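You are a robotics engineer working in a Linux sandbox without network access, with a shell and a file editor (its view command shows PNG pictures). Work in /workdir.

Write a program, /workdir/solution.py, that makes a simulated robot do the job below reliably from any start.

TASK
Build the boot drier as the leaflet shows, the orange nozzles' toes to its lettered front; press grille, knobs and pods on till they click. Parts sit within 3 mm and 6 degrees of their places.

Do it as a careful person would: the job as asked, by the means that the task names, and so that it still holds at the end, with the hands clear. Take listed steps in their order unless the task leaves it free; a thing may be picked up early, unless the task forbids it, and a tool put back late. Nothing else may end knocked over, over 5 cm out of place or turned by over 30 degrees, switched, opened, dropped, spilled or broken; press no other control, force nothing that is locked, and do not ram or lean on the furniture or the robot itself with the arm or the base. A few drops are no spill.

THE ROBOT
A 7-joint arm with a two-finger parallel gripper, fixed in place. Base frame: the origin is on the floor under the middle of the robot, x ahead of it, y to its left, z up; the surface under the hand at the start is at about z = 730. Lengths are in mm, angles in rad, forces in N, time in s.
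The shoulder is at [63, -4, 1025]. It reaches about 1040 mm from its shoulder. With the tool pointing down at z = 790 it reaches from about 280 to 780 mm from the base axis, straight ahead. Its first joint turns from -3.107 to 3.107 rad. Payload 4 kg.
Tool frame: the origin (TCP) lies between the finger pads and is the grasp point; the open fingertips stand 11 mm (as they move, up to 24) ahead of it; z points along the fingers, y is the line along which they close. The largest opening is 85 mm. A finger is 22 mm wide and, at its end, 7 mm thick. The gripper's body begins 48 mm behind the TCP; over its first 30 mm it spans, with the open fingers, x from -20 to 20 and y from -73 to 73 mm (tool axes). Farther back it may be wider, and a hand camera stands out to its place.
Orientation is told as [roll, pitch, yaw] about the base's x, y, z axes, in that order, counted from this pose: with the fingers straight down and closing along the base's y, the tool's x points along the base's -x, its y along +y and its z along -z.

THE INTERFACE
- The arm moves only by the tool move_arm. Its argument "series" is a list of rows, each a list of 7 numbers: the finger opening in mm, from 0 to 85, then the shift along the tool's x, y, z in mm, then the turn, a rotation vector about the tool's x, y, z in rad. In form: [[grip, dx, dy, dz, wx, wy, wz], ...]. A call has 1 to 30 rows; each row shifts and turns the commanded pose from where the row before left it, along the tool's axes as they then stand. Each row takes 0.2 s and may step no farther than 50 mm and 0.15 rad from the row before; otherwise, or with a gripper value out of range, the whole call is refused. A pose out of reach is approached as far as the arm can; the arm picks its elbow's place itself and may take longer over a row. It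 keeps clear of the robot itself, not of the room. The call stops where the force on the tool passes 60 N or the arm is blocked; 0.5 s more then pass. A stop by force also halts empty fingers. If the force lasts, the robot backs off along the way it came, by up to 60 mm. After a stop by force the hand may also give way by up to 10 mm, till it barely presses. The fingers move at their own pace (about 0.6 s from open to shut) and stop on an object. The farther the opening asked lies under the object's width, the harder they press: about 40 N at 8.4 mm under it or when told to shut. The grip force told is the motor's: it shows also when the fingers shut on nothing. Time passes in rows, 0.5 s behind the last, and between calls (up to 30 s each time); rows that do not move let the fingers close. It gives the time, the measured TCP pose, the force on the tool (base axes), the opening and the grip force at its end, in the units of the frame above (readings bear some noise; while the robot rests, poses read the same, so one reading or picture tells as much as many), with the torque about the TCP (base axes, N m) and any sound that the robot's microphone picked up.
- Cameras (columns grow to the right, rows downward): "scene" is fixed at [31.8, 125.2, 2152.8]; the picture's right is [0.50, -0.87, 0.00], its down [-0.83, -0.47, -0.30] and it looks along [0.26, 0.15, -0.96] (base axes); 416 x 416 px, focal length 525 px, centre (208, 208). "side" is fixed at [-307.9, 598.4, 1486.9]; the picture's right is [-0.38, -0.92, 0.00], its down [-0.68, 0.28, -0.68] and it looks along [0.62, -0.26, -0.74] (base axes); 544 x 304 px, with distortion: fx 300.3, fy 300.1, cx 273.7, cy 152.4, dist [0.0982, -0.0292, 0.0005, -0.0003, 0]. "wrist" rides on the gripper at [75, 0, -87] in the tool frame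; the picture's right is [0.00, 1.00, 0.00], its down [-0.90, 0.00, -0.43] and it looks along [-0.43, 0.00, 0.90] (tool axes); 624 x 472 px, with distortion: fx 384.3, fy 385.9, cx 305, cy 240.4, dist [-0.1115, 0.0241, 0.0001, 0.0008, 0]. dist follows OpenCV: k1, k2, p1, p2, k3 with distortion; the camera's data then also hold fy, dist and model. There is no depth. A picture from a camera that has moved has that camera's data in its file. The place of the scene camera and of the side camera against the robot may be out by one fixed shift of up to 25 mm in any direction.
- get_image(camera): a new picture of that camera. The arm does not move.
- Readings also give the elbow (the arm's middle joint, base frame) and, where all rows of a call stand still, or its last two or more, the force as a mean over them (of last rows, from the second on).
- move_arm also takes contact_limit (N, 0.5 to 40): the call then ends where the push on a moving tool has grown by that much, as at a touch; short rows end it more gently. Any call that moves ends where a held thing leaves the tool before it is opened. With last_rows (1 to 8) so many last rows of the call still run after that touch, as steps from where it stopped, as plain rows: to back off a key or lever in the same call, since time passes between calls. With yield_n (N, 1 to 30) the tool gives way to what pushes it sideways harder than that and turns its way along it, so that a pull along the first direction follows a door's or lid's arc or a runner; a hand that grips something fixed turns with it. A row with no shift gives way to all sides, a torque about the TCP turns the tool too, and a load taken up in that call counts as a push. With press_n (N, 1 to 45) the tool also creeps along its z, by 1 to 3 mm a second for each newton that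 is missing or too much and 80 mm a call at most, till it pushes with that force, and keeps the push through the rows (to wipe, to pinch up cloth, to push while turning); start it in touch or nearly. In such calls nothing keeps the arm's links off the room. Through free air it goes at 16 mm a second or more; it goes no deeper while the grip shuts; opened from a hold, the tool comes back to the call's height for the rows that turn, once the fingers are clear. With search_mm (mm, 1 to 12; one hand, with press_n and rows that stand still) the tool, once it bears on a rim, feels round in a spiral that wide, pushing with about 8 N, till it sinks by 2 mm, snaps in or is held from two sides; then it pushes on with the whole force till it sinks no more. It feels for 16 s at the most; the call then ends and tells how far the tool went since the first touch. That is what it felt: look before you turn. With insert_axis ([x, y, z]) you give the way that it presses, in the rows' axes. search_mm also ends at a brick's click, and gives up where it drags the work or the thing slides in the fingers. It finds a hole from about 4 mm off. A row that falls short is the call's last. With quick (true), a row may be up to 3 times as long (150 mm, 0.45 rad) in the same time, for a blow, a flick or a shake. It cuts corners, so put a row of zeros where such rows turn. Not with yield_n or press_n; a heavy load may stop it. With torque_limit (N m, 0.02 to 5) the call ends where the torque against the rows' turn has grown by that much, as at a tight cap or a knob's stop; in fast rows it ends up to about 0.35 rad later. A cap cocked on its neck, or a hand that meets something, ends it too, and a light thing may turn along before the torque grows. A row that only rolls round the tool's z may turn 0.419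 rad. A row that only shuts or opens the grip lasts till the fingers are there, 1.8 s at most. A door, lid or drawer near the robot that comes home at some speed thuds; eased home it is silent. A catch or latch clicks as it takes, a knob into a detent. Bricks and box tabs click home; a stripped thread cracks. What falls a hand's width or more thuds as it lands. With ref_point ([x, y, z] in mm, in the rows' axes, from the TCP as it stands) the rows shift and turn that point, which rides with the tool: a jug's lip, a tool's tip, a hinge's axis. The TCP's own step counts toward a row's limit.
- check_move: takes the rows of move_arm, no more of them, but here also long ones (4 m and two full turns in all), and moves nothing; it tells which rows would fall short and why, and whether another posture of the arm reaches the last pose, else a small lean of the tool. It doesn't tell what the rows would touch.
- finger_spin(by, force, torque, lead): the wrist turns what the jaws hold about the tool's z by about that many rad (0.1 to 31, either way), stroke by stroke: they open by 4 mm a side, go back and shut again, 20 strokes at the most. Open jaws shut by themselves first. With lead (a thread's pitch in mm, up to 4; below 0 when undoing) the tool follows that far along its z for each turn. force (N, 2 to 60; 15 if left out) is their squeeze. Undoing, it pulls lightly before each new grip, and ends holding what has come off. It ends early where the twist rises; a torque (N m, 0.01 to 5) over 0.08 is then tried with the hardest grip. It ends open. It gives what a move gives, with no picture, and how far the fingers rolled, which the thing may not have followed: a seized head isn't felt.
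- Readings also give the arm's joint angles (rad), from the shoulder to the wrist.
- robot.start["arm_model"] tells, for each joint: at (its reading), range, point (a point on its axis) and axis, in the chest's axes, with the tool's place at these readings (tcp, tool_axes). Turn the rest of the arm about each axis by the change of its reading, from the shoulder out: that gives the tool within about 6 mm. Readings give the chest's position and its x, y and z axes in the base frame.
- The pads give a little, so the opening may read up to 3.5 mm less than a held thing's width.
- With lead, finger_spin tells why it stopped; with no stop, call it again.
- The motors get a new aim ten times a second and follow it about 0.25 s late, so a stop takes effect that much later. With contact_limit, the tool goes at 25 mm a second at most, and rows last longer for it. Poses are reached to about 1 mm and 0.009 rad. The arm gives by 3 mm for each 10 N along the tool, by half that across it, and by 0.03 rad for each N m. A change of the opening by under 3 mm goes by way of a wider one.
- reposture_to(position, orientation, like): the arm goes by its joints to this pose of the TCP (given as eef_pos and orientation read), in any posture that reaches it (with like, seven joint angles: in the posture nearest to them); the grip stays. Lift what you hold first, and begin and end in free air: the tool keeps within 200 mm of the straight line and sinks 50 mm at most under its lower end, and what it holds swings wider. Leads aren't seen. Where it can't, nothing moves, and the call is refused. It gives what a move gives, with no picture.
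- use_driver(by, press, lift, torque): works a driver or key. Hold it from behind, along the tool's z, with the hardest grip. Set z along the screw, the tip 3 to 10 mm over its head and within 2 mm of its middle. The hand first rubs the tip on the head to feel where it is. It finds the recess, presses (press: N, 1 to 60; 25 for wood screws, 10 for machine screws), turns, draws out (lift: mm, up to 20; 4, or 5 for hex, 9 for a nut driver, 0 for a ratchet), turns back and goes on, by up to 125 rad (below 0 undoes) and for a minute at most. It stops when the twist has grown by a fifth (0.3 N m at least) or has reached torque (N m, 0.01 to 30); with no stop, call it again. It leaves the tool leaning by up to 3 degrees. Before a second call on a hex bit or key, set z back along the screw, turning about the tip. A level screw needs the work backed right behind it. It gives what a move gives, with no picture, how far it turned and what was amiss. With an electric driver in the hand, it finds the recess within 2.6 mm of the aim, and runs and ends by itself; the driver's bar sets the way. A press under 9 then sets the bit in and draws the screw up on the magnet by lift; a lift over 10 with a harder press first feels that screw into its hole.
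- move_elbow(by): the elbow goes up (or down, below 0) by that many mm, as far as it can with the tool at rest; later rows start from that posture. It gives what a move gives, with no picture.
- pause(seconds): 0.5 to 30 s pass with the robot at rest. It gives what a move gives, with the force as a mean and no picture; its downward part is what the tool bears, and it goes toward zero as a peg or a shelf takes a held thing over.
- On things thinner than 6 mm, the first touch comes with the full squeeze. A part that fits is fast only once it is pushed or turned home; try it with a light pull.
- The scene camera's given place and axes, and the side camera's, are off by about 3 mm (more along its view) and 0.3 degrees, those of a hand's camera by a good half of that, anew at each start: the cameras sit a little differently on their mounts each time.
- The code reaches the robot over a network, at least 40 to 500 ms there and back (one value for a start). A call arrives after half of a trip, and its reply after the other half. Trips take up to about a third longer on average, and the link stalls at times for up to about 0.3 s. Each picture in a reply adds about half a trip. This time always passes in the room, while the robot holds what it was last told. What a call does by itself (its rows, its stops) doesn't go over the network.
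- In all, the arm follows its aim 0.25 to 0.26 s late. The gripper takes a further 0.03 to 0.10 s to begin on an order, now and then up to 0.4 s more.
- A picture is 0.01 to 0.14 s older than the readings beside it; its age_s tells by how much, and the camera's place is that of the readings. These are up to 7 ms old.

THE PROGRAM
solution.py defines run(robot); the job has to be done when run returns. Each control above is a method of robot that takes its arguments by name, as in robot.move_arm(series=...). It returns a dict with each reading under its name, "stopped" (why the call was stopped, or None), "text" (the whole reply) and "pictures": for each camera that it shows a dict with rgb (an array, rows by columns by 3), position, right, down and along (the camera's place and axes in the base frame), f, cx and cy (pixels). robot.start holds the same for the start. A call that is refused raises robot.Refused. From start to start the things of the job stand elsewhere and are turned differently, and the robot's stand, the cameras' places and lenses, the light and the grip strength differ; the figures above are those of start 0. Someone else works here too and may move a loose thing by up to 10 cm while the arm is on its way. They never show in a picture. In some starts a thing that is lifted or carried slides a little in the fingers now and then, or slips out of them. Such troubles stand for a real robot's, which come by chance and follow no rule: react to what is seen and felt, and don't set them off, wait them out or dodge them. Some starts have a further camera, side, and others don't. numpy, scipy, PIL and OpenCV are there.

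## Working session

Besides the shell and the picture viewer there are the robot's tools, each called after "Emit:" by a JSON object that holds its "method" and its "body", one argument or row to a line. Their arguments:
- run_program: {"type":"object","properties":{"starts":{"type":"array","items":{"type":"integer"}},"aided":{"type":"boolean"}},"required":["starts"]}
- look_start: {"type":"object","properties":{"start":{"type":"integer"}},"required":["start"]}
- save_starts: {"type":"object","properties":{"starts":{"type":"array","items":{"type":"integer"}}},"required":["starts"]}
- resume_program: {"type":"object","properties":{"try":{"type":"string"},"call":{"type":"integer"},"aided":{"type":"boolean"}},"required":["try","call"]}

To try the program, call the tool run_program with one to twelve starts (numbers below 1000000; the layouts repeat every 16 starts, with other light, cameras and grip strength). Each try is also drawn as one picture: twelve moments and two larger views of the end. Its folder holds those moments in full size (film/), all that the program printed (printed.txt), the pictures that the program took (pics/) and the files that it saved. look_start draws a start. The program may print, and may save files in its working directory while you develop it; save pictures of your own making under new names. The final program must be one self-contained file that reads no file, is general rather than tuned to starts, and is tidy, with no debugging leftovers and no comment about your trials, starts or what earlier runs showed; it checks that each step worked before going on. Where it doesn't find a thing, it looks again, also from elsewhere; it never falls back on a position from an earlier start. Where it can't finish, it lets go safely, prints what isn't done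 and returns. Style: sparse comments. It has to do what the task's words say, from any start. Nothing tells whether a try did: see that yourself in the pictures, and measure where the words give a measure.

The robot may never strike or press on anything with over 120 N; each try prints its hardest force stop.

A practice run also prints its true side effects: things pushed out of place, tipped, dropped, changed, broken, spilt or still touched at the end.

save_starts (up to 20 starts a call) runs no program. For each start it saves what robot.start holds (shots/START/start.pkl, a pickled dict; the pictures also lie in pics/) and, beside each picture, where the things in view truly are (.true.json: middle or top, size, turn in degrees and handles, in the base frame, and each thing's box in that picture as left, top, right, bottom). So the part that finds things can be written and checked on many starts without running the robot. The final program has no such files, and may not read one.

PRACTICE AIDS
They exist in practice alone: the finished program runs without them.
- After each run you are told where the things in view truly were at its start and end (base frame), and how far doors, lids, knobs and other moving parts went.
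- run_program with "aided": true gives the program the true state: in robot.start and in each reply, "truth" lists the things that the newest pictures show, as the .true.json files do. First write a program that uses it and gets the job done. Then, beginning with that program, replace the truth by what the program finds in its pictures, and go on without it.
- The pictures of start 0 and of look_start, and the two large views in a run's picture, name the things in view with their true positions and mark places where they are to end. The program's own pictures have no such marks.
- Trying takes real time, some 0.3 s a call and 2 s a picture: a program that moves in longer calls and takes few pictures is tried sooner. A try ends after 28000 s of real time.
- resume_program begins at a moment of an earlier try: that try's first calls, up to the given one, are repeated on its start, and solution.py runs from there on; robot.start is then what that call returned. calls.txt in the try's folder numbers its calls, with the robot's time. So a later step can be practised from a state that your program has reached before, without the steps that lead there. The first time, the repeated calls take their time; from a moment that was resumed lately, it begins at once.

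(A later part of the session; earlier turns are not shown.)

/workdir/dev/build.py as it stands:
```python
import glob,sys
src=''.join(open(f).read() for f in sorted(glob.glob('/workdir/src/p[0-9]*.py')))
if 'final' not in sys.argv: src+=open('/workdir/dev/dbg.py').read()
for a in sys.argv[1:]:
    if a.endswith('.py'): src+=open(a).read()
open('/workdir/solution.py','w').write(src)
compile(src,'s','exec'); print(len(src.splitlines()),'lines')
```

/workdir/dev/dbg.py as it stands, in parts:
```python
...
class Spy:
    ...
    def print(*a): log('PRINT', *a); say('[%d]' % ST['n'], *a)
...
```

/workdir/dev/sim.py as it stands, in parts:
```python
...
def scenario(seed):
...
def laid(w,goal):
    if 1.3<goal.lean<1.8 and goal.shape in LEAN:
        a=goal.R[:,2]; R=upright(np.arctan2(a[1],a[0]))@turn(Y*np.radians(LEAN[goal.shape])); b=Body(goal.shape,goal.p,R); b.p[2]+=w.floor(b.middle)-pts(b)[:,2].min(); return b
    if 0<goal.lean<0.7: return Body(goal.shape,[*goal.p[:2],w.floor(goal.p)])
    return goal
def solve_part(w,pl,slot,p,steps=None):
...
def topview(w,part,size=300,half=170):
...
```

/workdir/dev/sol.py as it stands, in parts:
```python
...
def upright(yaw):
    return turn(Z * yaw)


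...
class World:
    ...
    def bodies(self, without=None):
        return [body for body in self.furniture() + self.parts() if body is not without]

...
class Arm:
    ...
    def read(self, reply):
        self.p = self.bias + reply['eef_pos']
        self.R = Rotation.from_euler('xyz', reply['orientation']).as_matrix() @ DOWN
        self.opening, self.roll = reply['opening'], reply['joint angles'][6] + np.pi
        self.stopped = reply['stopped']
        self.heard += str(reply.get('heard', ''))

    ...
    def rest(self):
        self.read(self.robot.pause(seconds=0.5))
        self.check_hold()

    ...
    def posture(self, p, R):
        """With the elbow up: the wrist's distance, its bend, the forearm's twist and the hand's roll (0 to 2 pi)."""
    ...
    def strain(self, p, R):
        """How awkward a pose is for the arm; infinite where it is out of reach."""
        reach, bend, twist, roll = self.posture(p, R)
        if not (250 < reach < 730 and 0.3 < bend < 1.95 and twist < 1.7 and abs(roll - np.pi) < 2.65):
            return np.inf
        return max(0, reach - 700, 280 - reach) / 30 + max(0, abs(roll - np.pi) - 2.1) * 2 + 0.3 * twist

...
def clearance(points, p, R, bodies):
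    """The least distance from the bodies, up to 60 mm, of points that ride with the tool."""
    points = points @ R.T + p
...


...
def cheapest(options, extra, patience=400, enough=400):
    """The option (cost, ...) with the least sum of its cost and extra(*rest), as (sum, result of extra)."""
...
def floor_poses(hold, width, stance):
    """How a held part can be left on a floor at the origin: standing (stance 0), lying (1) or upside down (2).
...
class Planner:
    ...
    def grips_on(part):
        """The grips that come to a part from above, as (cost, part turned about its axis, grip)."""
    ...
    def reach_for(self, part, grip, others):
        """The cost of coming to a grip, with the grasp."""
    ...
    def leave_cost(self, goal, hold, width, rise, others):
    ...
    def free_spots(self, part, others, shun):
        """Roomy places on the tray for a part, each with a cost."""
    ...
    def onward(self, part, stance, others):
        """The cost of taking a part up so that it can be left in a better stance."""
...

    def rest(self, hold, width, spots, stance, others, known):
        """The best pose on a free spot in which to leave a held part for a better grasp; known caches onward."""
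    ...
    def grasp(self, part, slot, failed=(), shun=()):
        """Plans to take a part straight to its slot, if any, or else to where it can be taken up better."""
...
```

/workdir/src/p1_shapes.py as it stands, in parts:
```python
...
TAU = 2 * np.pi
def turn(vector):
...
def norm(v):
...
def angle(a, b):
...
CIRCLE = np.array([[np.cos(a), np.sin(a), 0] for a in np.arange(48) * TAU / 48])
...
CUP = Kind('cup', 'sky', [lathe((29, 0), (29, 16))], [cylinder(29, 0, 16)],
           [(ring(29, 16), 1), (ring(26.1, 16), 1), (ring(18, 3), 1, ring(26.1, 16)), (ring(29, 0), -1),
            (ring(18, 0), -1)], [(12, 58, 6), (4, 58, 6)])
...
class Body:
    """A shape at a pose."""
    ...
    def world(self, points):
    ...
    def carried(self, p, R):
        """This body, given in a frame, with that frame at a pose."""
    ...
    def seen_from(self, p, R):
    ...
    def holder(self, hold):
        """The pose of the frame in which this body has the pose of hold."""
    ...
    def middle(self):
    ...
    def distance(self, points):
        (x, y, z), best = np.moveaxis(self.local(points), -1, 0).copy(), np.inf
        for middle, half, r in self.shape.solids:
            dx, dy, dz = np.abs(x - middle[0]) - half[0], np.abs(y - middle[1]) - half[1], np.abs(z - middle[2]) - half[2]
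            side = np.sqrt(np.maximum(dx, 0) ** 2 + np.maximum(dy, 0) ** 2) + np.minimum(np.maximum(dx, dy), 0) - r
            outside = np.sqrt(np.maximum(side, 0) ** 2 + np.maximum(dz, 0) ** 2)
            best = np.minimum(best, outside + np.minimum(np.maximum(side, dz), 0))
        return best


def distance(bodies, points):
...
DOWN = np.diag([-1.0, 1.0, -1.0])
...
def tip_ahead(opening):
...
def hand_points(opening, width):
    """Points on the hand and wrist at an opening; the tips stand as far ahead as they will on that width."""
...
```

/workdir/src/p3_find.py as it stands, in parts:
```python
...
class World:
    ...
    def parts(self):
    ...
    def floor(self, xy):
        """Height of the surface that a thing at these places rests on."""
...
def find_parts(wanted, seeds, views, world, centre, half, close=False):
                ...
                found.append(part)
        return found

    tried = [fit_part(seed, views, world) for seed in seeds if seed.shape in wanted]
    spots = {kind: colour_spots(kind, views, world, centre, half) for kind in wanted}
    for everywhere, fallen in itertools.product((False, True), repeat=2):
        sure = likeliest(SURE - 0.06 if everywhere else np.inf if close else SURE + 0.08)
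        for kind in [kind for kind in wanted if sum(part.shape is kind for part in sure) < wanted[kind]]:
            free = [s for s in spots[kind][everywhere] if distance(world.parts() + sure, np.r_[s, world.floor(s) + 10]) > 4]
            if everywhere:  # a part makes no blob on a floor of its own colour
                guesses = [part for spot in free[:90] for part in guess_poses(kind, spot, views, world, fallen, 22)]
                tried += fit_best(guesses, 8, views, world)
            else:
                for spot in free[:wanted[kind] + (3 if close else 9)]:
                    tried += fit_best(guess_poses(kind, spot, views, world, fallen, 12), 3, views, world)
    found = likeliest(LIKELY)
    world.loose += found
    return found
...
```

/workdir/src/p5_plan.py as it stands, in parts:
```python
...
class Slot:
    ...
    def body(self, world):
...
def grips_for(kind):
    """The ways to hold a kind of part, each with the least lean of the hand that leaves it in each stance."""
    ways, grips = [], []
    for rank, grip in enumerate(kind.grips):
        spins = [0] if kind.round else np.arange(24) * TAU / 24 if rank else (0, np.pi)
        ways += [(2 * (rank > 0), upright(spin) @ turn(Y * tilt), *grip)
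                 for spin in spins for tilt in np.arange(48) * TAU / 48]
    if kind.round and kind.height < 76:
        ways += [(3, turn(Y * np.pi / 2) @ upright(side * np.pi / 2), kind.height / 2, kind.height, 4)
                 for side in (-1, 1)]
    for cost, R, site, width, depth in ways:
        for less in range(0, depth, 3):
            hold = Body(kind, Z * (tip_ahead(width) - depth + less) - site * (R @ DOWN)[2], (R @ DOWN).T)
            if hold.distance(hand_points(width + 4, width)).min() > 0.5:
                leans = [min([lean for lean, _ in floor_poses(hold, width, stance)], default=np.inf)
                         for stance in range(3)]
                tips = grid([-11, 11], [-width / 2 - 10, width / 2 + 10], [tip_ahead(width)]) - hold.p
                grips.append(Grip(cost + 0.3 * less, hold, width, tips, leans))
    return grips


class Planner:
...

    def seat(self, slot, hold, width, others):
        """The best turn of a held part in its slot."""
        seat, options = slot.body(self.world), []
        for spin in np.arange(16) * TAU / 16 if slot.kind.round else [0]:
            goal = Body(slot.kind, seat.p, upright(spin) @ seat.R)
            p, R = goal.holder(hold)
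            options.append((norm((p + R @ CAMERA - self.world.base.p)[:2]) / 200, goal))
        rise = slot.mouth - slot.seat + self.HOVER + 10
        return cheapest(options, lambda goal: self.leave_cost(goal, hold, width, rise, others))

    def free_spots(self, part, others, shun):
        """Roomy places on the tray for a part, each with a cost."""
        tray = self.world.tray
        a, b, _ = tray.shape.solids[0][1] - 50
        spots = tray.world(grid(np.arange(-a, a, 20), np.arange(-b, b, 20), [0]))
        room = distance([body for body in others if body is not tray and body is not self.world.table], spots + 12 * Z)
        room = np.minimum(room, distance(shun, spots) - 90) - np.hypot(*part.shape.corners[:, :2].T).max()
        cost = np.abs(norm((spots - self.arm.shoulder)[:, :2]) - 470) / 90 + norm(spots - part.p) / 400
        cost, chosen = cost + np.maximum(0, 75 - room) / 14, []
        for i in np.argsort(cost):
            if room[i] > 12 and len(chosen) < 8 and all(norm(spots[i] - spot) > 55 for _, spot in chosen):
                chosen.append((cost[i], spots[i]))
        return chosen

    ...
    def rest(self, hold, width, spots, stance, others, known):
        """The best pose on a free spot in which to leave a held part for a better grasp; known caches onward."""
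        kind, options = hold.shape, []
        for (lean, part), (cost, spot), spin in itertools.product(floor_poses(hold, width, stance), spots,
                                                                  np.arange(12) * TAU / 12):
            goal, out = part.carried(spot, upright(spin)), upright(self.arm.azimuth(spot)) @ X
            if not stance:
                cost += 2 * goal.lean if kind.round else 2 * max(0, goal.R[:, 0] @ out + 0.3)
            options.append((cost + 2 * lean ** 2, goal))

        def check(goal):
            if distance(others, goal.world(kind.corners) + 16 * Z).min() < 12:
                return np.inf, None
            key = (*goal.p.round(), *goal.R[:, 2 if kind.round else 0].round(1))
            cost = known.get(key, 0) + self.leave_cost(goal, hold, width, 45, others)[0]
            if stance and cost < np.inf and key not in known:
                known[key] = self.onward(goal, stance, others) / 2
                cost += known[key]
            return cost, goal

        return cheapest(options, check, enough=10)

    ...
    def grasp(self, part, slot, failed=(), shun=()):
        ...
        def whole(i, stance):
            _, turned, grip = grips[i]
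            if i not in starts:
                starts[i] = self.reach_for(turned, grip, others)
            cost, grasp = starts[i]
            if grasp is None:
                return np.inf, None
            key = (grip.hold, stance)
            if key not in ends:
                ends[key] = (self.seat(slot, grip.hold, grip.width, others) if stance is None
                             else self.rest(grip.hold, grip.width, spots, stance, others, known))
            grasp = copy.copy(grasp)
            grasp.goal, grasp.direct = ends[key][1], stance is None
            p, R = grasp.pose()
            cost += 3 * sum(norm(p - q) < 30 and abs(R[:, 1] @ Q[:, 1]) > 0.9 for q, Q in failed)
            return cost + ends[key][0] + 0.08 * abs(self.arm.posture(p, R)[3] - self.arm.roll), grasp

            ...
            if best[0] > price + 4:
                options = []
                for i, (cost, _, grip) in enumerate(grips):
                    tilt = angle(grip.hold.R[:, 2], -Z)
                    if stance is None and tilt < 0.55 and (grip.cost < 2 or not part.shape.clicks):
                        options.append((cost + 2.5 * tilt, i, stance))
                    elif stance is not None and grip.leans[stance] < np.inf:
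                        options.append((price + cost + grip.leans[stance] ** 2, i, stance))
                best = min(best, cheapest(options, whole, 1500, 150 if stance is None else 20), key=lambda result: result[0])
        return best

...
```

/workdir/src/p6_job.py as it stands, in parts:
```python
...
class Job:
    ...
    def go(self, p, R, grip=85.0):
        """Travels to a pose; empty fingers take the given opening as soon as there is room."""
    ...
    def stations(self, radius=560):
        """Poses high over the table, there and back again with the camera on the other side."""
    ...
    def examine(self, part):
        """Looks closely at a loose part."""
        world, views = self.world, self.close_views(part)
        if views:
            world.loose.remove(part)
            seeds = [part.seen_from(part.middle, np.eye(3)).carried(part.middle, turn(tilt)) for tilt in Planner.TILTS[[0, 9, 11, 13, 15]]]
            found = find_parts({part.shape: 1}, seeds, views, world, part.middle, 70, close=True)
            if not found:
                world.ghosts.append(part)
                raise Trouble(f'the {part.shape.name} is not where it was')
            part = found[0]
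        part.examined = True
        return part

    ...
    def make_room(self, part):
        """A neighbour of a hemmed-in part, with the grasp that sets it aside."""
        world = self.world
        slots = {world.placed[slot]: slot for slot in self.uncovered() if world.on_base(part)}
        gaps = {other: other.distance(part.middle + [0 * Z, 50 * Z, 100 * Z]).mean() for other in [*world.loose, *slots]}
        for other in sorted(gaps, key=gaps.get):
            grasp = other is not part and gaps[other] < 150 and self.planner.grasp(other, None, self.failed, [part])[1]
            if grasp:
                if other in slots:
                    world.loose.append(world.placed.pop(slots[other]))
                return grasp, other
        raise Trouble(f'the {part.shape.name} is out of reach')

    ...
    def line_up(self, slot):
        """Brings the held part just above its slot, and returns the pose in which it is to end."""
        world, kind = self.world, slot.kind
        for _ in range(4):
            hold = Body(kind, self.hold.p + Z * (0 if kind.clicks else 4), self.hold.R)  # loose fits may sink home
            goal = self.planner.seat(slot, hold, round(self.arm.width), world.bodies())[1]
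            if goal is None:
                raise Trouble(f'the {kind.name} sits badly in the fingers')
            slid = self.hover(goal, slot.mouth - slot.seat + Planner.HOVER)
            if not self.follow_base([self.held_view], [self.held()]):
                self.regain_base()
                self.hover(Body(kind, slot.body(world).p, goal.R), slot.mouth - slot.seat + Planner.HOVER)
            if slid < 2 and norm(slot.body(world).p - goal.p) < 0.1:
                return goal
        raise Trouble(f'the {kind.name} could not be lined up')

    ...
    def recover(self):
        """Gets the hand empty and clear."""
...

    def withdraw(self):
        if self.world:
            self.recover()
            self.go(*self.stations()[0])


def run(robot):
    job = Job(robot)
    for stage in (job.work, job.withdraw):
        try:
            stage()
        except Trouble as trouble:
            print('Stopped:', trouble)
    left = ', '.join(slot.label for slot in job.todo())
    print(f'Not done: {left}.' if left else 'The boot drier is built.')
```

```bash
cd /workdir; for s in 32 33 34 35 36 37; do echo == $s; grep -E "placed vs" runs/014_start$s/log.txt | sed -e 's/.*vs seat//' | tr '\n' ';' | tr -s ' '; echo;  grep -E "track d" runs/014_start$s/log.txt | awk '{print}' | grep -vE "d \[ ?-?0\. +-?0\. +-?0\. ?\]" | cut -c1-100; done
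```

```text
== 32
 [0.14 0.08 0. ] sc0.71 ; [ 0.24 -0.16 -0. ] sc0.75 ; [0.52 0.29 0. ] sc0.75 ; [ 1.01 -0.49 -0. ] sc0.77 ; [-0.39 0. -0. ] sc0.85 ; [ 0.07 -0.2 0. ] sc0.93 ; [-0.3 0.06 -0. ] sc0.76 ; [ 0.5 0.17 -0. ] sc0.70 ; [-0.12 0.36 -0. ] sc0.78 ; [-0.02 0.22 0. ] sc0.72 ; [ 0.31 0.27 -0. ] sc0.84 ; [0.08 0.34 0. ] sc0.75 ; [ 0.64 -0.15 0. ] sc0.85 ; [ 1.17 0.55 -0. ] sc0.79 ; [ 0.45 0.33 -0. ] sc0.85 ; [ 0.85 0.24 -0. ] sc0.81 ; [ 0.46 0.31 -0. ] sc0.88 ; [ 0.8 0.36 -0. ] sc0.89 ; [-0.11 -0.83 -0. ] sc0.78 yaw 0.3; [-1.44 0.31 -0. ] sc0.83 yaw -0.4;
== 33
 [ 0.01 0.1 -0. ] sc0.72 ; [ 0.22 0.07 -0. ] sc0.72 ; [ 0.1 0.94 -0. ] sc0.79 ; [ 0.42 -0.52 -0. ] sc0.66 ; [-0.25 0.04 -0. ] sc0.78 ; [ 0.11 -0.01 0. ] sc0.92 ; [-0.15 -0.88 -0. ] sc0.74 ; [-0.24 -0.25 -0. ] sc0.65 ; [ 0.32 0.29 -0. ] sc0.83 ; [-0.06 0.45 0. ] sc0.73 ; [ 1.09 0.39 -0. ] sc0.82 ; [-0.54 0.32 -0. ] sc0.83 ; [ 0.39 -0.04 -0. ] sc0.78 ; [-0.7 0.78 -0. ] sc0.83 ; [ 0.28 -0.09 -0. ] sc0.83 ; [-0.07 0.15 -0. ] sc0.90 ; [ 0.56 0. -0. ] sc0.88 ; [3.66 2.51 0. ] sc0.22 ; [ 0.25 -0.36 -0. ] sc0.87 yaw -0.0; [ 0.05 -0.37 -0. ] sc0.80 yaw -1.2;
533 838s  track d [-0.18 -0.01 -0.09] rot [ 0.  -0.8 -0. ] sc0.96
== 34
 [-0.44 -0. 0. ] sc0.71 ; [-0.12 -0.13 0. ] sc0.73 ; [0.11 0.47 0. ] sc0.82 ; [ 0.3 -0.65 0. ] sc0.80 ; [-0.32 -0.01 -0. ] sc0.84 ; [-0.3 -0.36 0. ] sc0.93 ; [-0.47 -0.09 -0. ] sc0.72 ; [-0.76 0.23 -0. ] sc0.64 ; [ 0.57 -0.39 0. ] sc0.78 ; [ 0.2 0.2 -0. ] sc0.76 ; [ 0.14 0.96 -0. ] sc0.80 ; [-0.32 0.62 -0. ] sc0.83 ; [ 0.5 0.11 -0. ] sc0.78 ; [-0.1 -0.41 -0. ] sc0.81 ; [-0.14 0.36 -0. ] sc0.85 ; [-0.71 -0.57 -0. ] sc0.87 ; [-0.23 0.61 -0. ] sc0.86 ; [-0.86 0.47 -0. ] sc0.89 ; [ 1.39 -0.13 -0. ] sc0.73 yaw -0.6; [ 0.17 0.18 -0. ] sc0.82 yaw 0.4;
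148 246s  track d [ 0.41 -0.07  0.91] rot [-0.   0.3 -0. ] sc0.78
176 287s  track d [-1.7   0.03 -0.07] rot [ 0.1 -7.5 -0. ] sc0.96
460 808s  track d [0.05 0.   3.05] rot [-0.1  0.1 -0. ] sc0.91
507 887s  track d [-0.31  2.24 -0.94] rot [-2.  -0.6 -0. ] sc0.85
537 940s  track d [-0.19  2.24 -1.54] rot [-2.  -0.8  0.3] sc0.86
== 35
 [-0.18 0.74 0. ] sc0.70 ; [ 0.19 0.31 -0. ] sc0.71 ; [ 1.28 -0.01 -0. ] sc0.79 ; [-0.13 -0.08 -0. ] sc0.76 ; [ 0.13 0.95 -0. ] sc0.87 ; [0.01 0.26 0. ] sc0.94 ; [-0.87 0.07 -0. ] sc0.70 ; [ 0.18 1.34 -0. ] sc0.66 ; [ 0.39 0.38 -0. ] sc0.76 ; [-0.4 1.01 -0. ] sc0.70 ; [ 0.06 -1.29 -0. ] sc0.77 ; [ 0.78 -0.75 -0. ] sc0.80 ; [ 0.55 -0.65 -0. ] sc0.85 ; [ 0.62 -0.25 -0. ] sc0.81 ; [ 0.76 -0.62 -0. ] sc0.86 ; [ 0.09 0.04 -0. ] sc0.83 ; [-0.42 -0.67 -0. ] sc0.89 ; [ 1.06 0.05 -0. ] sc0.89 ; [-0.22 -0.62 -0. ] sc0.76 yaw 0.1; [ 1.04 -0.45 -0. ] sc0.75 yaw -0.2;
== 36
 [-0.46 0.13 -0. ] sc0.71 ; [0.01 0.43 0. ] sc0.75 ; [0.46 0.07 0. ] sc0.68 ; [ 0.15 0.43 -0. ] sc0.73 ; [-0.31 0.22 -0. ] sc0.78 ; [-0.42 -0.26 0. ] sc0.88 ; [-0.24 -0.21 -0. ] sc0.67 ; [0.12 0.23 0. ] sc0.74 ; [-0.07 0.11 0. ] sc0.78 ; [ 0.33 -0.42 0. ] sc0.74 ; [0.6 1. 0. ] sc0.77 ; [-0.33 0.18 0. ] sc0.83 ; [ 0.76 -0.88 0. ] sc0.80 ; [0.67 0.64 0. ] sc0.82 ; [ 0.18 -0.06 -0. ] sc0.88 ; [-0.33 0.78 -0. ] sc0.88 ; [-0.07 0.6 0. ] sc0.87 ; [-0.57 -0.14 0. ] sc0.89 ; [-0.33 0.69 0. ] sc0.87 yaw -0.2; [0.72 0.25 0. ] sc0.89 yaw -0.2;
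184 298s  track d [-0.47 -0.01 -0.15] rot [ 0.1 -2.5  0. ] sc0.96
== 37
 [-0.05 -0.11 -0. ] sc0.70 ; [-0.19 -0.43 0. ] sc0.77 ; [ 0.66 -0.11 0. ] sc0.73 ; [-0.35 -0.87 0. ] sc0.79 ; [-0.53 -0.06 0. ] sc0.82 ; [-0.2 -0.37 0. ] sc0.92 ; [ 0.23 -0.21 -0. ] sc0.69 ; [ 0.39 -0.39 -0. ] sc0.54 ; [-0.27 0.11 0. ] sc0.76 ; [-0.31 -0.09 -0. ] sc0.71 ; [ 1.12 -0.14 0. ] sc0.80 ; [-0.35 1.45 -0. ] sc0.79 ; [ 0.83 -1.11 0. ] sc0.72 ; [-0.67 0.64 0. ] sc0.79 ; [ 0.64 -0.02 -0. ] sc0.87 ; [ 0.02 0.9 -0. ] sc0.86 ; [-0.15 -1.37 -0. ] sc0.86 ; [ 0.31 0.68 -0. ] sc0.90 ; [ 0.76 -0.19 -0. ] sc0.80 yaw -0.2; [ 0.13 -0.45 -0. ] sc0.82 yaw -0.3;
363 619s  track d [ 0.49 -0.04 -1.66] rot [ 0.2  1.7 -0.1] sc0.95
431 736s  track d [ 0.27 -0.44  6.64] rot [ 0.4 -0.1  0.1] sc0.75
612 1070s  track d [ 0.2  -0.07  3.22] rot [ 0.2 -0.2 -0.1] sc0.85
661 1161s  track d [0.   0.16 2.55] rot [-0.7  0.2  0. ] sc0.94
```

```bash
cd /workdir/dev; cat t31.py | head -40; cat > t50.py <<'E'
from sim import *
for seed in map(int,sys.argv[1:]):
    w,arm,pl,slot,p,steps=scenario(seed)
    others=w.bodies(without=p)
    spots=pl.free_spots(p,others,[])
    print(seed,slot.label,p.middle.round(),[(round(c,1),s[:2].round()) for c,s in spots])
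    for c,s in spots:
        res=[]
        for yaw in np.arange(6)*np.pi/6:
            b=Body(p.shape,[0,0,0],upright(yaw)@turn(Y*np.pi/2)); b.p=s-np.r_[b.middle[:2],b.world(b.shape.corners)[:,2].min()]
            res.append(round(pl.onward(b,1,others),1))
        print(s[:2].round(),res)
E
time python t50.py 133 165
```

```text
from h import *
class Rb: pass
def mkarm(s):
    r=Rb(); r.start=pickle.load(open(f'../shots/{s%16}/start.pkl','rb')); return Arm(r)
def replay(r,n):
    x=r.by[n]
    if not hasattr(r,'w'):
        V=[r.view(y) for y in r.rec[:10]]; r.w=World(V,find_tray(V),mb(x['base'],BASE))
    w=r.w; w.base=mb(x['base'],BASE)
    steps=leaflet_steps(); w.loose=[mb(d) for d in x['loose']]; w.placed={s:mb(x['placed'][s.label]) for s in steps if s.label in x['placed']}
    arm=mkarm(int(r.dir.split('start')[-1])); arm.p,arm.R=x['hand']; arm.roll=arm.posture(arm.p,arm.R)[3]
    return w,arm,Planner(arm,w),steps
133 rear left cup [384. -41. 750.] [(np.float64(2.0), array([ 300., -238.])), (np.float64(2.3), array([ 300., -178.])), (np.float64(2.5), array([300., 282.])), (np.float64(2.5), array([ 300., -118.])), (np.float64(2.6), array([360., 222.])), (np.float64(3.4), array([ 420., -298.])), (np.float64(3.9), array([ 360., -278.])), (np.float64(3.9), array([500., 182.]))]
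[ 300. -238.] [np.float64(0.2), np.float64(0.3), np.float64(0.3), np.float64(1.3), np.float64(1.4), np.float64(1.4)]
[ 300. -178.] [np.float64(0.2), np.float64(0.3), np.float64(0.3), np.float64(1.3), np.float64(1.4), np.float64(1.5)]
[300. 282.] [np.float64(0.2), np.float64(0.2), np.float64(0.2), np.float64(0.2), np.float64(0.3), np.float64(0.3)]
[ 300. -118.] [np.float64(0.2), np.float64(0.3), np.float64(0.3), np.float64(1.3), np.float64(1.4), inf]
[360. 222.] [np.float64(0.2), np.float64(0.2), np.float64(0.2), np.float64(0.2), np.float64(0.3), np.float64(0.3)]
[ 420. -298.] [np.float64(0.2), np.float64(1.2), np.float64(0.3), np.float64(0.3), np.float64(0.2), np.float64(0.2)]
[ 360. -278.] [np.float64(1.2), np.float64(0.4), np.float64(0.3), np.float64(0.3), np.float64(0.2), np.float64(0.5)]
[500. 182.] [np.float64(0.6), np.float64(6.0), np.float64(0.2), np.float64(0.2), np.float64(0.3), np.float64(0.3)]
165 rear right cup [ 329. -120.  750.] [(np.float64(1.8), array([ 300., -238.])), (np.float64(2.1), array([ 300., -178.])), (np.float64(2.3), array([ 300., -118.])), (np.float64(2.6), array([300., 282.])), (np.float64(2.7), array([300., -58.])), (np.float64(2.8), array([360., 222.])), (np.float64(2.9), array([300.,   2.])), (np.float64(3.3), array([ 420., -298.]))]
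[ 300. -238.] [np.float64(0.2), np.float64(0.3), np.float64(0.3), np.float64(1.3), np.float64(1.4), np.float64(1.4)]
[ 300. -178.] [np.float64(0.2), np.float64(0.3), np.float64(0.3), np.float64(1.3), np.float64(1.4), np.float64(1.5)]
[ 300. -118.] [np.float64(0.2), np.float64(0.3), np.float64(0.3), np.float64(1.3), np.float64(1.4), inf]
[300. 282.] [np.float64(0.2), np.float64(0.2), np.float64(0.2), np.float64(0.2), np.float64(0.3), np.float64(0.3)]
[300. -58.] [np.float64(0.2), np.float64(0.3), np.float64(0.6), np.float64(1.3), np.float64(1.4), np.float64(2.5)]
[360. 222.] [np.float64(0.2), np.float64(0.2), np.float64(0.2), np.float64(0.2), np.float64(0.3), np.float64(0.3)]
[300.   2.] [np.float64(0.2), np.float64(0.2), np.float64(0.5), np.float64(0.9), np.float64(1.3), np.float64(1.9)]
[ 420. -298.] [np.float64(0.2), np.float64(1.2), np.float64(0.3), np.float64(0.3), np.float64(0.2), np.float64(0.2)]
real	0m3.844s
user	0m3.722s
sys	0m0.127s
```

```bash
cd /workdir/dev; cat > t51.py <<'E'
from sim import *
for seed in map(int,sys.argv[1:]):
    w,arm,pl,slot,p,steps=scenario(seed)
    t0=time.time(); print(seed,solve_part(w,pl,slot,p,steps)[:2],time.time()-t0)
    w,arm,pl,slot,p,steps=scenario(seed)
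    cost,g=pl.grasp(p,slot); w.loose.remove(p); p=laid(w,g.goal); w.loose.append(p); print(p.p.round())
    others=w.bodies(without=p); spots=pl.free_spots(p,others,[])
    G=pl.grips_on(p); print(len(G))
    opts=sorted([(c+g.leans[1]**2,i) for i,(c,_,g) in enumerate(G) if g.leans[1]<np.inf])
    print(len(opts)); n=0; ends={}
    for c,i in opts:
        _,t,g=G[i]; r=pl.reach_for(t,g,others)[0]
        if r<np.inf:
            if g.hold not in ends: ends[g.hold]=pl.rest(g.hold,g.width,spots,1,others,{})[0]; print(round(c,2),'reach',round(r,1),'w',g.width,'tilt',np.degrees(angle(g.hold.R[:,2],-Z)).round(),'leans',np.round(g.leans,2),g.hold.p.round(1),'end',ends[g.hold])
E
time python t51.py 133
```

```text
133 (False, ['l180 c38 t0', 'l180 c37 t0', 'l180 c37 t0', 'l180 c37 t0', 'l180 c37 t0', 'l180 c37 t0', 'l180 c37 t0', 'l180 c37 t0', 'l180 c37 t0', 'l180 c37 t0', 'LOOP']) 15.116660833358765
[ 300. -238.  758.]
582
192
4.69 reach 0.4 w 58 tilt 135.0 leans [ inf 0.79 0.79] [-2.8  0.  13.5] end inf
4.72 reach 0.3 w 58 tilt 142.0 leans [ inf 0.92 0.65] [-2.4  0.  13.1] end inf
4.78 reach 0.3 w 58 tilt 150.0 leans [ inf 1.05 0.52] [-2.   0.  12.9] end inf
real	0m17.558s
user	0m17.632s
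sys	0m0.048s
```

```bash
cd /workdir/dev; cat > t52.py <<'E'
from sim import *
seed=133
w,arm,pl,slot,p,steps=scenario(seed)
cost,g=pl.grasp(p,slot); w.loose.remove(p); p=laid(w,g.goal); w.loose.append(p)
others=w.bodies(without=p); spots=pl.free_spots(p,others,[])
G=pl.grips_on(p)
opts=sorted([(c+g.leans[1]**2,i) for i,(c,_,g) in enumerate(G) if g.leans[1]<np.inf])
g=G[opts[0][1]][2]
for lean,part in floor_poses(g.hold,g.width,1):
  for c,s in spots:
    row=[]
    for spin in np.arange(12)*TAU/12:
        goal=part.carried(s,upright(spin)); P,R=goal.holder(g.hold)
        st=max(arm.strain(q,R) for q in (P,P+45*Z,P-70*R[:,2]))
        row.append('D' if distance(others, goal.world(CUP.corners)+16*Z).min()<12 else 'S' if st==np.inf else 'c' if clearance(hand_points(58,58),P,R,others)<0.8 else '%.1f'%pl.leave_cost(goal,g.hold,58,45,others)[0])
    print(round(lean,2),s[:2].round(),row)
print(goal.world(CUP.corners)[:,2].min()-w.tray.p[2], distance([w.tray],goal.world(CUP.corners)+16*Z).min())
cv2.imwrite('/workdir/v/a.png',topview(w,Body(CUP,w.base.p),700,560))
E
time python t52.py
```

```text
1.05 [ 300. -238.] ['S', 'S', 'S', 'S', 'S', 'S', 'S', 'S', 'S', 'S', 'S', 'S']
1.05 [ 300. -178.] ['S', 'S', 'S', 'S', 'S', 'S', 'S', 'S', 'S', 'S', 'S', 'S']
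1.05 [ 300. -118.] ['S', 'S', 'S', 'S', 'S', 'S', 'S', 'S', 'S', 'S', 'S', 'S']
1.05 [300. 282.] ['S', 'S', 'S', 'S', 'S', 'S', 'S', 'S', 'S', 'S', 'S', 'S']
1.05 [ 420. -298.] ['S', 'c', 'S', 'S', 'S', 'S', 'S', 'S', 'c', 'S', 'S', 'S']
1.05 [360. 222.] ['S', 'S', 'S', 'S', 'S', 'S', 'S', 'S', 'S', 'S', 'S', 'S']
1.05 [ 360. -278.] ['S', 'S', 'S', 'S', 'S', 'S', 'S', 'S', 'S', 'S', 'S', 'S']
1.05 [ 540. -298.] ['S', 'S', 'c', 'S', 'S', 'S', 'S', 'S', 'c', 'S', 'S', 'S']
0.0 16.0
real	0m1.739s
user	0m1.847s
sys	0m0.044s
```

```bash
cd /workdir/dev; sed -i 's/^g=G\[opts\[0\]\[1\]\]\[2\]/g=[G[i][2] for c,i in opts if abs(G[i][2].leans[1]-0.785)<0.01 and G[i][2].width==58][0]/' t52.py; cat >> t52.py <<'E'
for s in ([300,-238,742],[420,-298,742],[500,182,742],[560,-330,742]):
  for spin in np.arange(12)*TAU/12:
    goal=part.carried(np.array(s),upright(spin)); P,R=goal.holder(g.hold); print(s,R[:,2].round(1),np.round(arm.posture(P,R),2))
E
python t52.py
```

```text
0.79 [ 300. -238.] ['S', 'S', 'S', 'S', 'S', 'S', 'S', 'S', 'S', 'S', 'S', 'S']
0.79 [ 300. -178.] ['S', 'S', 'S', 'S', 'S', 'S', 'S', 'S', 'S', 'S', 'S', 'S']
0.79 [ 300. -118.] ['S', 'S', 'S', 'S', 'S', 'S', 'S', 'S', 'S', 'S', 'S', 'S']
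0.79 [300. 282.] ['S', 'S', 'S', 'S', 'S', 'S', 'S', 'S', 'S', 'S', 'S', 'S']
0.79 [ 420. -298.] ['S', 'c', 'c', 'S', 'S', 'S', 'S', 'c', 'c', 'S', 'S', 'S']
0.79 [360. 222.] ['S', 'S', 'S', 'S', 'S', 'S', 'S', 'S', 'S', 'S', 'S', 'S']
0.79 [ 360. -278.] ['S', 'S', 'S', 'S', 'S', 'S', 'S', 'S', 'S', 'S', 'S', 'S']
0.79 [ 540. -298.] ['S', 'S', 'c', 'c', 'S', 'S', 'S', 'c', 'c', 'S', 'S', 'S']
0.0 16.0
[300, -238, 742] [-0.7  0.  -0.7] [531.68   1.36   0.33   0.27]
[300, -238, 742] [-0.6 -0.4 -0.7] [460.1    1.12   0.59   0.33]
[300, -238, 742] [-0.4 -0.6 -0.7] [359.89   0.86   1.01   0.2 ]
[300, -238, 742] [-0.  -0.7 -0.7] [241.21   0.81   1.81   5.97]
[300, -238, 742] [ 0.4 -0.6 -0.7] [129.6    1.64   2.62   5.64]
[300, -238, 742] [ 0.6 -0.4 -0.7] [128.27   1.67   2.64   0.64]
[300, -238, 742] [ 0.7 -0.  -0.7] [239.25   0.82   1.82   0.33]
[300, -238, 742] [ 0.6  0.4 -0.7] [358.1    0.86   1.02   6.09]
[300, -238, 742] [ 0.4  0.6 -0.7] [458.71   1.12   0.6    5.95]
[300, -238, 742] [ 0.   0.7 -0.7] [530.8    1.35   0.33   6.01]
[300, -238, 742] [-0.4  0.6 -0.7] [568.45   1.49   0.11   6.18]
[300, -238, 742] [-0.6  0.4 -0.7] [568.75   1.5    0.11   0.1 ]
[420, -298, 742] [-0.7  0.  -0.7] [665.75   1.74   0.33   0.4 ]
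[420, -298, 742] [-0.6 -0.4 -0.7] [592.11   1.4    0.56   0.56]
[420, -298, 742] [-0.4 -0.6 -0.7] [487.33   1.03   0.89   0.56]
[420, -298, 742] [-0.  -0.7 -0.7] [366.35   0.77   1.56   0.26]
[420, -298, 742] [ 0.4 -0.6 -0.7] [261.59   0.9    2.54   6.17]
[420, -298, 742] [ 0.6 -0.4 -0.7] [240.36   1.01   2.86   0.09]
[420, -298, 742] [ 0.7 -0.  -0.7] [324.19   0.76   1.91   6.2 ]
[420, -298, 742] [ 0.6  0.4 -0.7] [444.67   0.91   1.08   5.79]
[420, -298, 742] [ 0.4  0.6 -0.7] [557.52   1.27   0.66   5.7 ]
[420, -298, 742] [ 0.   0.7 -0.7] [643.52   1.63   0.41   5.81]
[420, -298, 742] [-0.4  0.6 -0.7] [692.74   1.91   0.18   6.05]
[420, -298, 742] [-0.6  0.4 -0.7] [700.39   1.96   0.09   0.11]
[500, 182, 742] [-0.7  0.  -0.7] [699.3    1.94   0.2    6.02]
[500, 182, 742] [-0.6 -0.4 -0.7] [709.96   2.02   0.07   0.09]
[500, 182, 742] [-0.4 -0.6 -0.7] [677.99   1.8    0.32   0.4 ]
[500, 182, 742] [-0.  -0.7 -0.7] [606.47   1.45   0.54   0.57]
[500, 182, 742] [ 0.4 -0.6 -0.7] [503.04   1.07   0.86   0.58]
[500, 182, 742] [ 0.6 -0.4 -0.7] [382.31   0.78   1.49   0.32]
[500, 182, 742] [ 0.7 -0.  -0.7] [275.29   0.86   2.47   6.2 ]
[500, 182, 742] [ 0.6  0.4 -0.7] [246.51   0.99   2.92   0.06]
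[500, 182, 742] [ 0.4  0.6 -0.7] [324.24   0.76   1.97   6.2 ]
[500, 182, 742] [ 0.   0.7 -0.7] [443.85   0.9    1.11   5.78]
[500, 182, 742] [-0.4  0.6 -0.7] [558.35   1.26   0.68   5.68]
[500, 182, 742] [-0.6  0.4 -0.7] [647.02   1.63   0.43   5.78]
[560, -330, 742] [-0.7  0.  -0.7] [805.9    2.25   0.38   0.55]
[560, -330, 742] [-0.6 -0.4 -0.7] [735.21   2.05   0.62   0.96]
[560, -330, 742] [-0.4 -0.6 -0.7] [630.77   1.3    0.77   0.88]
[560, -330, 742] [-0.  -0.7 -0.7] [509.62   0.84   1.21   0.78]
[560, -330, 742] [ 0.4 -0.6 -0.7] [403.84   0.6    2.15   0.34]
[560, -330, 742] [ 0.6 -0.4 -0.7] [365.89   0.6    3.02   6.25]
[560, -330, 742] [ 0.7 -0.  -0.7] [424.15   0.62   1.89   5.82]
[560, -330, 742] [ 0.6  0.4 -0.7] [537.45   0.93   1.08   5.46]
[560, -330, 742] [ 0.4  0.6 -0.7] [656.89   1.43   0.71   5.4 ]
[560, -330, 742] [ 0.   0.7 -0.7] [754.76   2.1    0.58   5.41]
[560, -330, 742] [-0.4  0.6 -0.7] [816.27   2.28   0.31   5.84]
[560, -330, 742] [-0.6  0.4 -0.7] [833.97   2.33   0.04   0.06]
```

```bash
cd /workdir; sed -i 's/len(chosen) < 8 and/len(chosen) < 20 and/; s/return cheapest(options, check, enough=10)/return cheapest(options, check, 800, 10)/' src/p5_plan.py; cd dev; time python sim.py 133 134; for s in 165 181 229 288 295; do python sim.py $s $((s+1)); done
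```

```text
133 rear left cup [ -13. -116.  -47.] lean 180 ['l180 c38 t0', 'l90 c32 t45', 'l34 c14 t22', 'seat c0 t0']
{4: 1} max 5s []
{3: 1} max 5s []
181 front right cup [223.  21. -47.] lean 180 ['l180 c37 t0', 'l90 c32 t45', 'l34 c14 t22', 'seat c0 t0']
{4: 1} max 7s []
{3: 1} max 4s []
288 right pod [186.   7. -44.] lean 90 ['move riser', 'move cone', 'NONE']
{'bad': 1} max 3s [288]
295 left pod [-163.  100.  -44.] lean 90 ['move riser', 'move extension', 'move pod', 'NONE']
{'bad': 1} max 4s [295]
real	0m6.167s
user	0m6.103s
sys	0m0.103s
```

```bash
cd /workdir; sed -n 1,22p runs/014_start37/log.txt | cut -c1-220; sed -n 1,14p runs/014_start33/log.txt | cut -c1-220; sed -n 44,52p runs/014_start33/calls.txt | cut -c1-250
```

```text
31 49s  COMB
95 149s stock 20 of 20 ['grille p[ 246.9 -197.2  740.9] lean22.8 yaw-42.2 sc0.97']
95 149s bearings eye [ 0.07  0.15 -0.65  0.97  0.42 -0.91] bias [ 0.78 -0.75 -0.27] base  p[501.2 -55.2 797. ] lean0.0 yaw-90.0 sc0.00
95 149s == blue knob
105 176s  examine blue knob p[ 236.2 -119.5  730. ] lean0.0 yaw-0.0 sc0.77 -> blue knob p[ 235.8 -119.5  729.9] lean0.0 yaw0.0 sc0.94
105 176s  plan blue knob p[ 235.8 -119.5  729.9] lean0.0 yaw0.0 sc0.94 tilt15 beta15 op 46 roll3.3 
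109 189s  sight d [ 0.7 -0.1 -0. ] sc0.91
116 200s  hold [ 2.65  0.01 27.61] vs plan [-0.45  0.01 -0.87] vs seen [-0.67 -0.64  0.18] rot [ 0.2 -0.1  0. ] sc0.64
117 203s PRINT blue knob: the blue knob sits badly in the fingers
121 208s  track d [ 0. -0.  0.] rot [ 0. -0. -0.] sc0.57
121 208s  PUT DOWN blue knob p[366.4 237.  748. ] lean25.8 yaw150.0 sc0.00
124 215s  track d [ 0. -0. -0.] rot [-0.  0. -0.] sc0.77
126 219s    . {'contact_limit': 4} [358.3, 241.1, 774.1] F [-0.4, -1.1, -0.4] op 27.1  stopped in row 4: the force on the tool changed by as much as was asked; the commanded pose now lies on the ro 
126 219s  low [-1.  -0.6  8.3] [-0.4 -1.  -0.8]! lean0.3
128 222s  SURVEY
158 270s  base 10 views as is d [0. 0. 0.] yaw 0.00 sc0.55
158 270s  base 10 views fit d [-0.  -0.1  0. ] yaw 0.01 sc0.54
158 270s  onpost blue knob 10 views d [-1.9  2.   0.1] lean0.2 misfit0.93 sc0.00
158 270s  COMB
221 365s stock 20 of 20 ['grille p[ 246.8 -197.4  740.7] lean22.6 yaw-42.3 sc0.97']
221 365s == blue knob
221 365s  plan blue knob p[368.4 235.4 742. ] lean0.0 yaw149.9 sc1.00 tilt0 beta0 op 46 roll2.5 
31 38s stock 20 of 20 []
31 38s bearings eye [-1.1   2.51  0.19  0.05  0.52 -0.9 ] bias [-0.54  1.27 -0.32] base  p[356.5 493.  797.3] lean0.0 yaw-45.0 sc0.00
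31 38s == blue knob
40 60s  examine blue knob p[658.  215.3 742.3] lean0.0 yaw0.1 sc0.99 -> blue knob p[658.2 215.2 742.2] lean0.0 yaw0.1 sc0.99
40 60s  plan blue knob p[658.2 215.2 742.2] lean0.0 yaw0.1 sc0.99 tilt15 beta15 op 46 roll4.8 
43 66s  sight d [-0.3  0.  -0. ] sc0.97
49 76s PRINT blue knob: the fingers missed the blue knob
51 78s  SURVEY
81 114s  onpost blue knob 10 views d [-1.9 -1.5 -1. ] lean0.6 misfit0.84 sc0.00
81 114s stock 20 of 20 []
81 114s == blue knob
81 114s  plan blue knob p[684.6 284.5 742.3] lean0.0 yaw-0.0 sc1.00 tilt0 beta0 op 46 roll2.5 
84 122s  sight d [ 0.2 -0.5 -0. ] sc0.82
91 132s  hold [ 0.6   0.15 28.6 ] vs plan [ 0.6   0.15 -0.29] vs seen [ 0.28  0.06 -0.  ] rot [-0.4  0.1  0.1] sc0.68
44 66.8 s move_arm
45 70.8 s move_arm
46 72.0 s move_arm
47 73.0 s move_arm
48 74.4 s move_arm
49 75.6 s move_arm
50 76.8 s pause
51 78.4 s move_arm
52 81.2 s move_arm
```

```bash
cd /workdir; awk 'length>120 {print FILENAME": "FNR": "length}' src/*.py; python - <<'E'
import ast,glob,re,collections
src=''.join(open(f).read() for f in sorted(glob.glob('src/p[0-9]*.py')))
t=ast.parse(src)
words=collections.Counter(re.findall(r'[A-Za-z_]\w*',src))
for n in ast.walk(t):
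    if isinstance(n,(ast.FunctionDef,ast.ClassDef)) and words[n.name]<2: print('unused',n.name)
    if isinstance(n,ast.Name) and isinstance(n.ctx,ast.Store) and words[n.id]<2: print('unused var',n.id)
    if isinstance(n,ast.Attribute) and isinstance(n.ctx,ast.Store) and words[n.attr]<2: print('unused attr',n.attr)
for f in ast.walk(t):
    if isinstance(f,ast.FunctionDef):
        st={n.id for n in ast.walk(f) if isinstance(n,ast.Name) and isinstance(n.ctx,ast.Store)}|{a.arg for a in f.args.args}
        ld={n.id for n in ast.walk(f) if isinstance(n,ast.Name) and isinstance(n.ctx,ast.Load)}
        if st-ld-{'_','self'}: print(f.name,st-ld-{'_'})
E
```

```text
src/p1_shapes.py: 190: 122
src/p3_find.py: 293: 124
src/p5_plan.py: 230: 125
src/p6_job.py: 171: 139
src/p6_job.py: 213: 121
```

```bash
cd /workdir; python - <<'E'
def sub(f,a,b):
    s=open('src/'+f).read(); assert s.count(a)==1,(f,a,s.count(a)); open('src/'+f,'w').write(s.replace(a,b))
sub('p1_shapes.py',"""            dx, dy, dz = np.abs(x - middle[0]) - half[0], np.abs(y - middle[1]) - half[1], np.abs(z - middle[2]) - half[2]
""","""            dx, dy, dz = (np.abs(value - centre) - size for value, centre, size in zip((x, y, z), middle, half))
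""")
sub('p3_find.py',"""            free = [s for s in spots[kind][everywhere] if distance(world.parts() + sure, np.r_[s, world.floor(s) + 10]) > 4]
""","""            free = [spot for spot in spots[kind][everywhere]
                    if distance(world.parts() + sure, np.r_[spot, world.floor(spot) + 10]) > 4]
""")
sub('p5_plan.py',"""                best = min(best, cheapest(options, whole, 1500, 150 if stance is None else 20), key=lambda result: result[0])
""","""                found = cheapest(options, whole, 1500, 150 if stance is None else 20)
                best = found if found[0] < best[0] else best
""")
sub('p6_job.py',"""            seeds = [part.seen_from(part.middle, np.eye(3)).carried(part.middle, turn(tilt)) for tilt in Planner.TILTS[[0, 9, 11, 13, 15]]]
""","""            centred = part.seen_from(part.middle, np.eye(3))
            seeds = [centred.carried(part.middle, turn(tilt)) for tilt in (np.zeros(3), *CIRCLE[::12] * 0.44)]
""")
sub('p6_job.py',"""        gaps = {other: other.distance(part.middle + [0 * Z, 50 * Z, 100 * Z]).mean() for other in [*world.loose, *slots]}
""","""        column = part.middle + np.outer([0, 50, 100], Z)
        gaps = {other: other.distance(column).mean() for other in [*world.loose, *slots]}
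""")
# grips end to end may also sit to one side
sub('p5_plan.py',"""        ways += [(2 * (rank > 0), upright(spin) @ turn(Y * tilt), *grip)
""","""        ways += [(2 * (rank > 0), upright(spin) @ turn(Y * tilt), 0, *grip)
""")
sub('p5_plan.py',"""    if kind.round and kind.height < 76:
        ways += [(3, turn(Y * np.pi / 2) @ upright(side * np.pi / 2), kind.height / 2, kind.height, 4)
                 for side in (-1, 1)]
    for cost, R, site, width, depth in ways:
        for less in range(0, depth, 3):
            hold = Body(kind, Z * (tip_ahead(width) - depth + less) - site * (R @ DOWN)[2], (R @ DOWN).T)
""","""    if kind.round and kind.height < 76:  # by its two ends, also off its axis
        ways += [(3 + abs(aside) / 4, turn(Y * np.pi / 2) @ upright(side * np.pi / 2), aside, kind.height / 2,
                  kind.height, 4) for side in (-1, 1) for aside in (-6, 0, 6)]
    for cost, R, aside, site, width, depth in ways:
        for less in range(0, depth, 3):
            hold = Body(kind, [aside, 0, tip_ahead(width) - depth + less] - site * (R @ DOWN)[2], (R @ DOWN).T)
""")
sub('p5_plan.py','''    def seat(self, slot, hold, width, others):
        """The best turn of a held part in its slot."""
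        seat, options = slot.body(self.world), []
''','''    def seat(self, slot, hold, width, others, slack):
        """The best turn of a held part in its slot, if the hand stays higher by slack."""
        seat, hold, options = slot.body(self.world), Body(slot.kind, hold.p + slack * Z, hold.R), []
''')
sub('p5_plan.py',"""(self.seat(slot, grip.hold, grip.width, others) if stance is None""","""(self.seat(slot, grip.hold, grip.width, others, -1.2 * slot.kind.clicks) if stance is None""")
sub('p6_job.py',"""            hold = Body(kind, self.hold.p + Z * (0 if kind.clicks else 4), self.hold.R)  # loose fits may sink home
            goal = self.planner.seat(slot, hold, round(self.arm.width), world.bodies())[1]
""","""            slack = 0 if kind.clicks else 4  # loose fits may sink home by themselves
            goal = self.planner.seat(slot, self.hold, round(self.arm.width), world.bodies(), slack)[1]
""")
sub('p6_job.py','''    def withdraw(self):
        if self.world:
            self.recover()
            self.go(*self.stations()[0])


def run(robot):
    job = Job(robot)
    for stage in (job.work, job.withdraw):
        try:
            stage()
        except Trouble as trouble:
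            print('Stopped:', trouble)
''','''    def withdraw(self):
        """Ends with the hand empty and high over the table."""
        for _ in range(3 if self.world else 0):
            try:
                self.recover()
                return self.go(*self.stations()[0])
            except (Trouble, ValueError) as trouble:
                print('withdrawing:', trouble)


def run(robot):
    job = Job(robot)
    for stage in (job.work, job.withdraw):
        try:
            stage()
        except Exception as trouble:
            print('Stopped:', trouble)
''')
E
awk 'length>120 {print FILENAME": "FNR": "length}' src/*.py; cd dev; for s in 288 295; do python sim.py $s $((s+1)); done
```

```text
{3: 1} max 4s []
295 left pod [-163.  100.  -44.] lean 90 ['move riser', 'move extension', 'move pod', 'NONE']
{'bad': 1} max 4s [295]
```

```bash
cd /workdir/dev; cat > t53.py <<'E'
from sim import *
w,arm,pl,slot,p,steps=scenario(295)
cv2.imwrite('/workdir/v/a.png',topview(w,p,500,260)); print(p.middle, norm(p.middle[:2]-arm.shoulder[:2]), p.R[:,2])
E
python t53.py; (timeout 3000 python sim.py 0 300 > sim_out.txt 2>&1 &)
```

```text
[418.59 643.16 752.98] 736.3221767831807 [-0.43  0.9   0.  ]
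```

View /workdir/v/a.png

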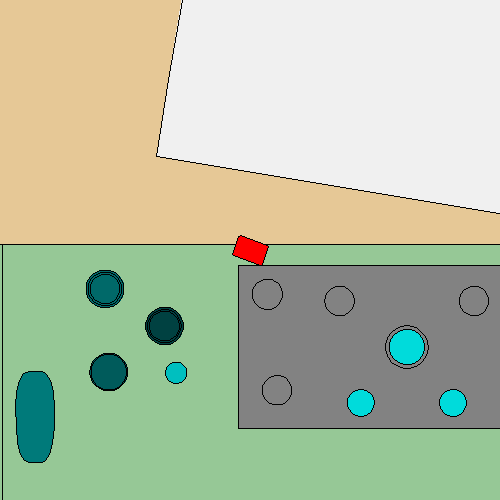

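```bash
cd /workdir; python dev/build.py; cp -r src src_015
```

```text
1904 lines
```

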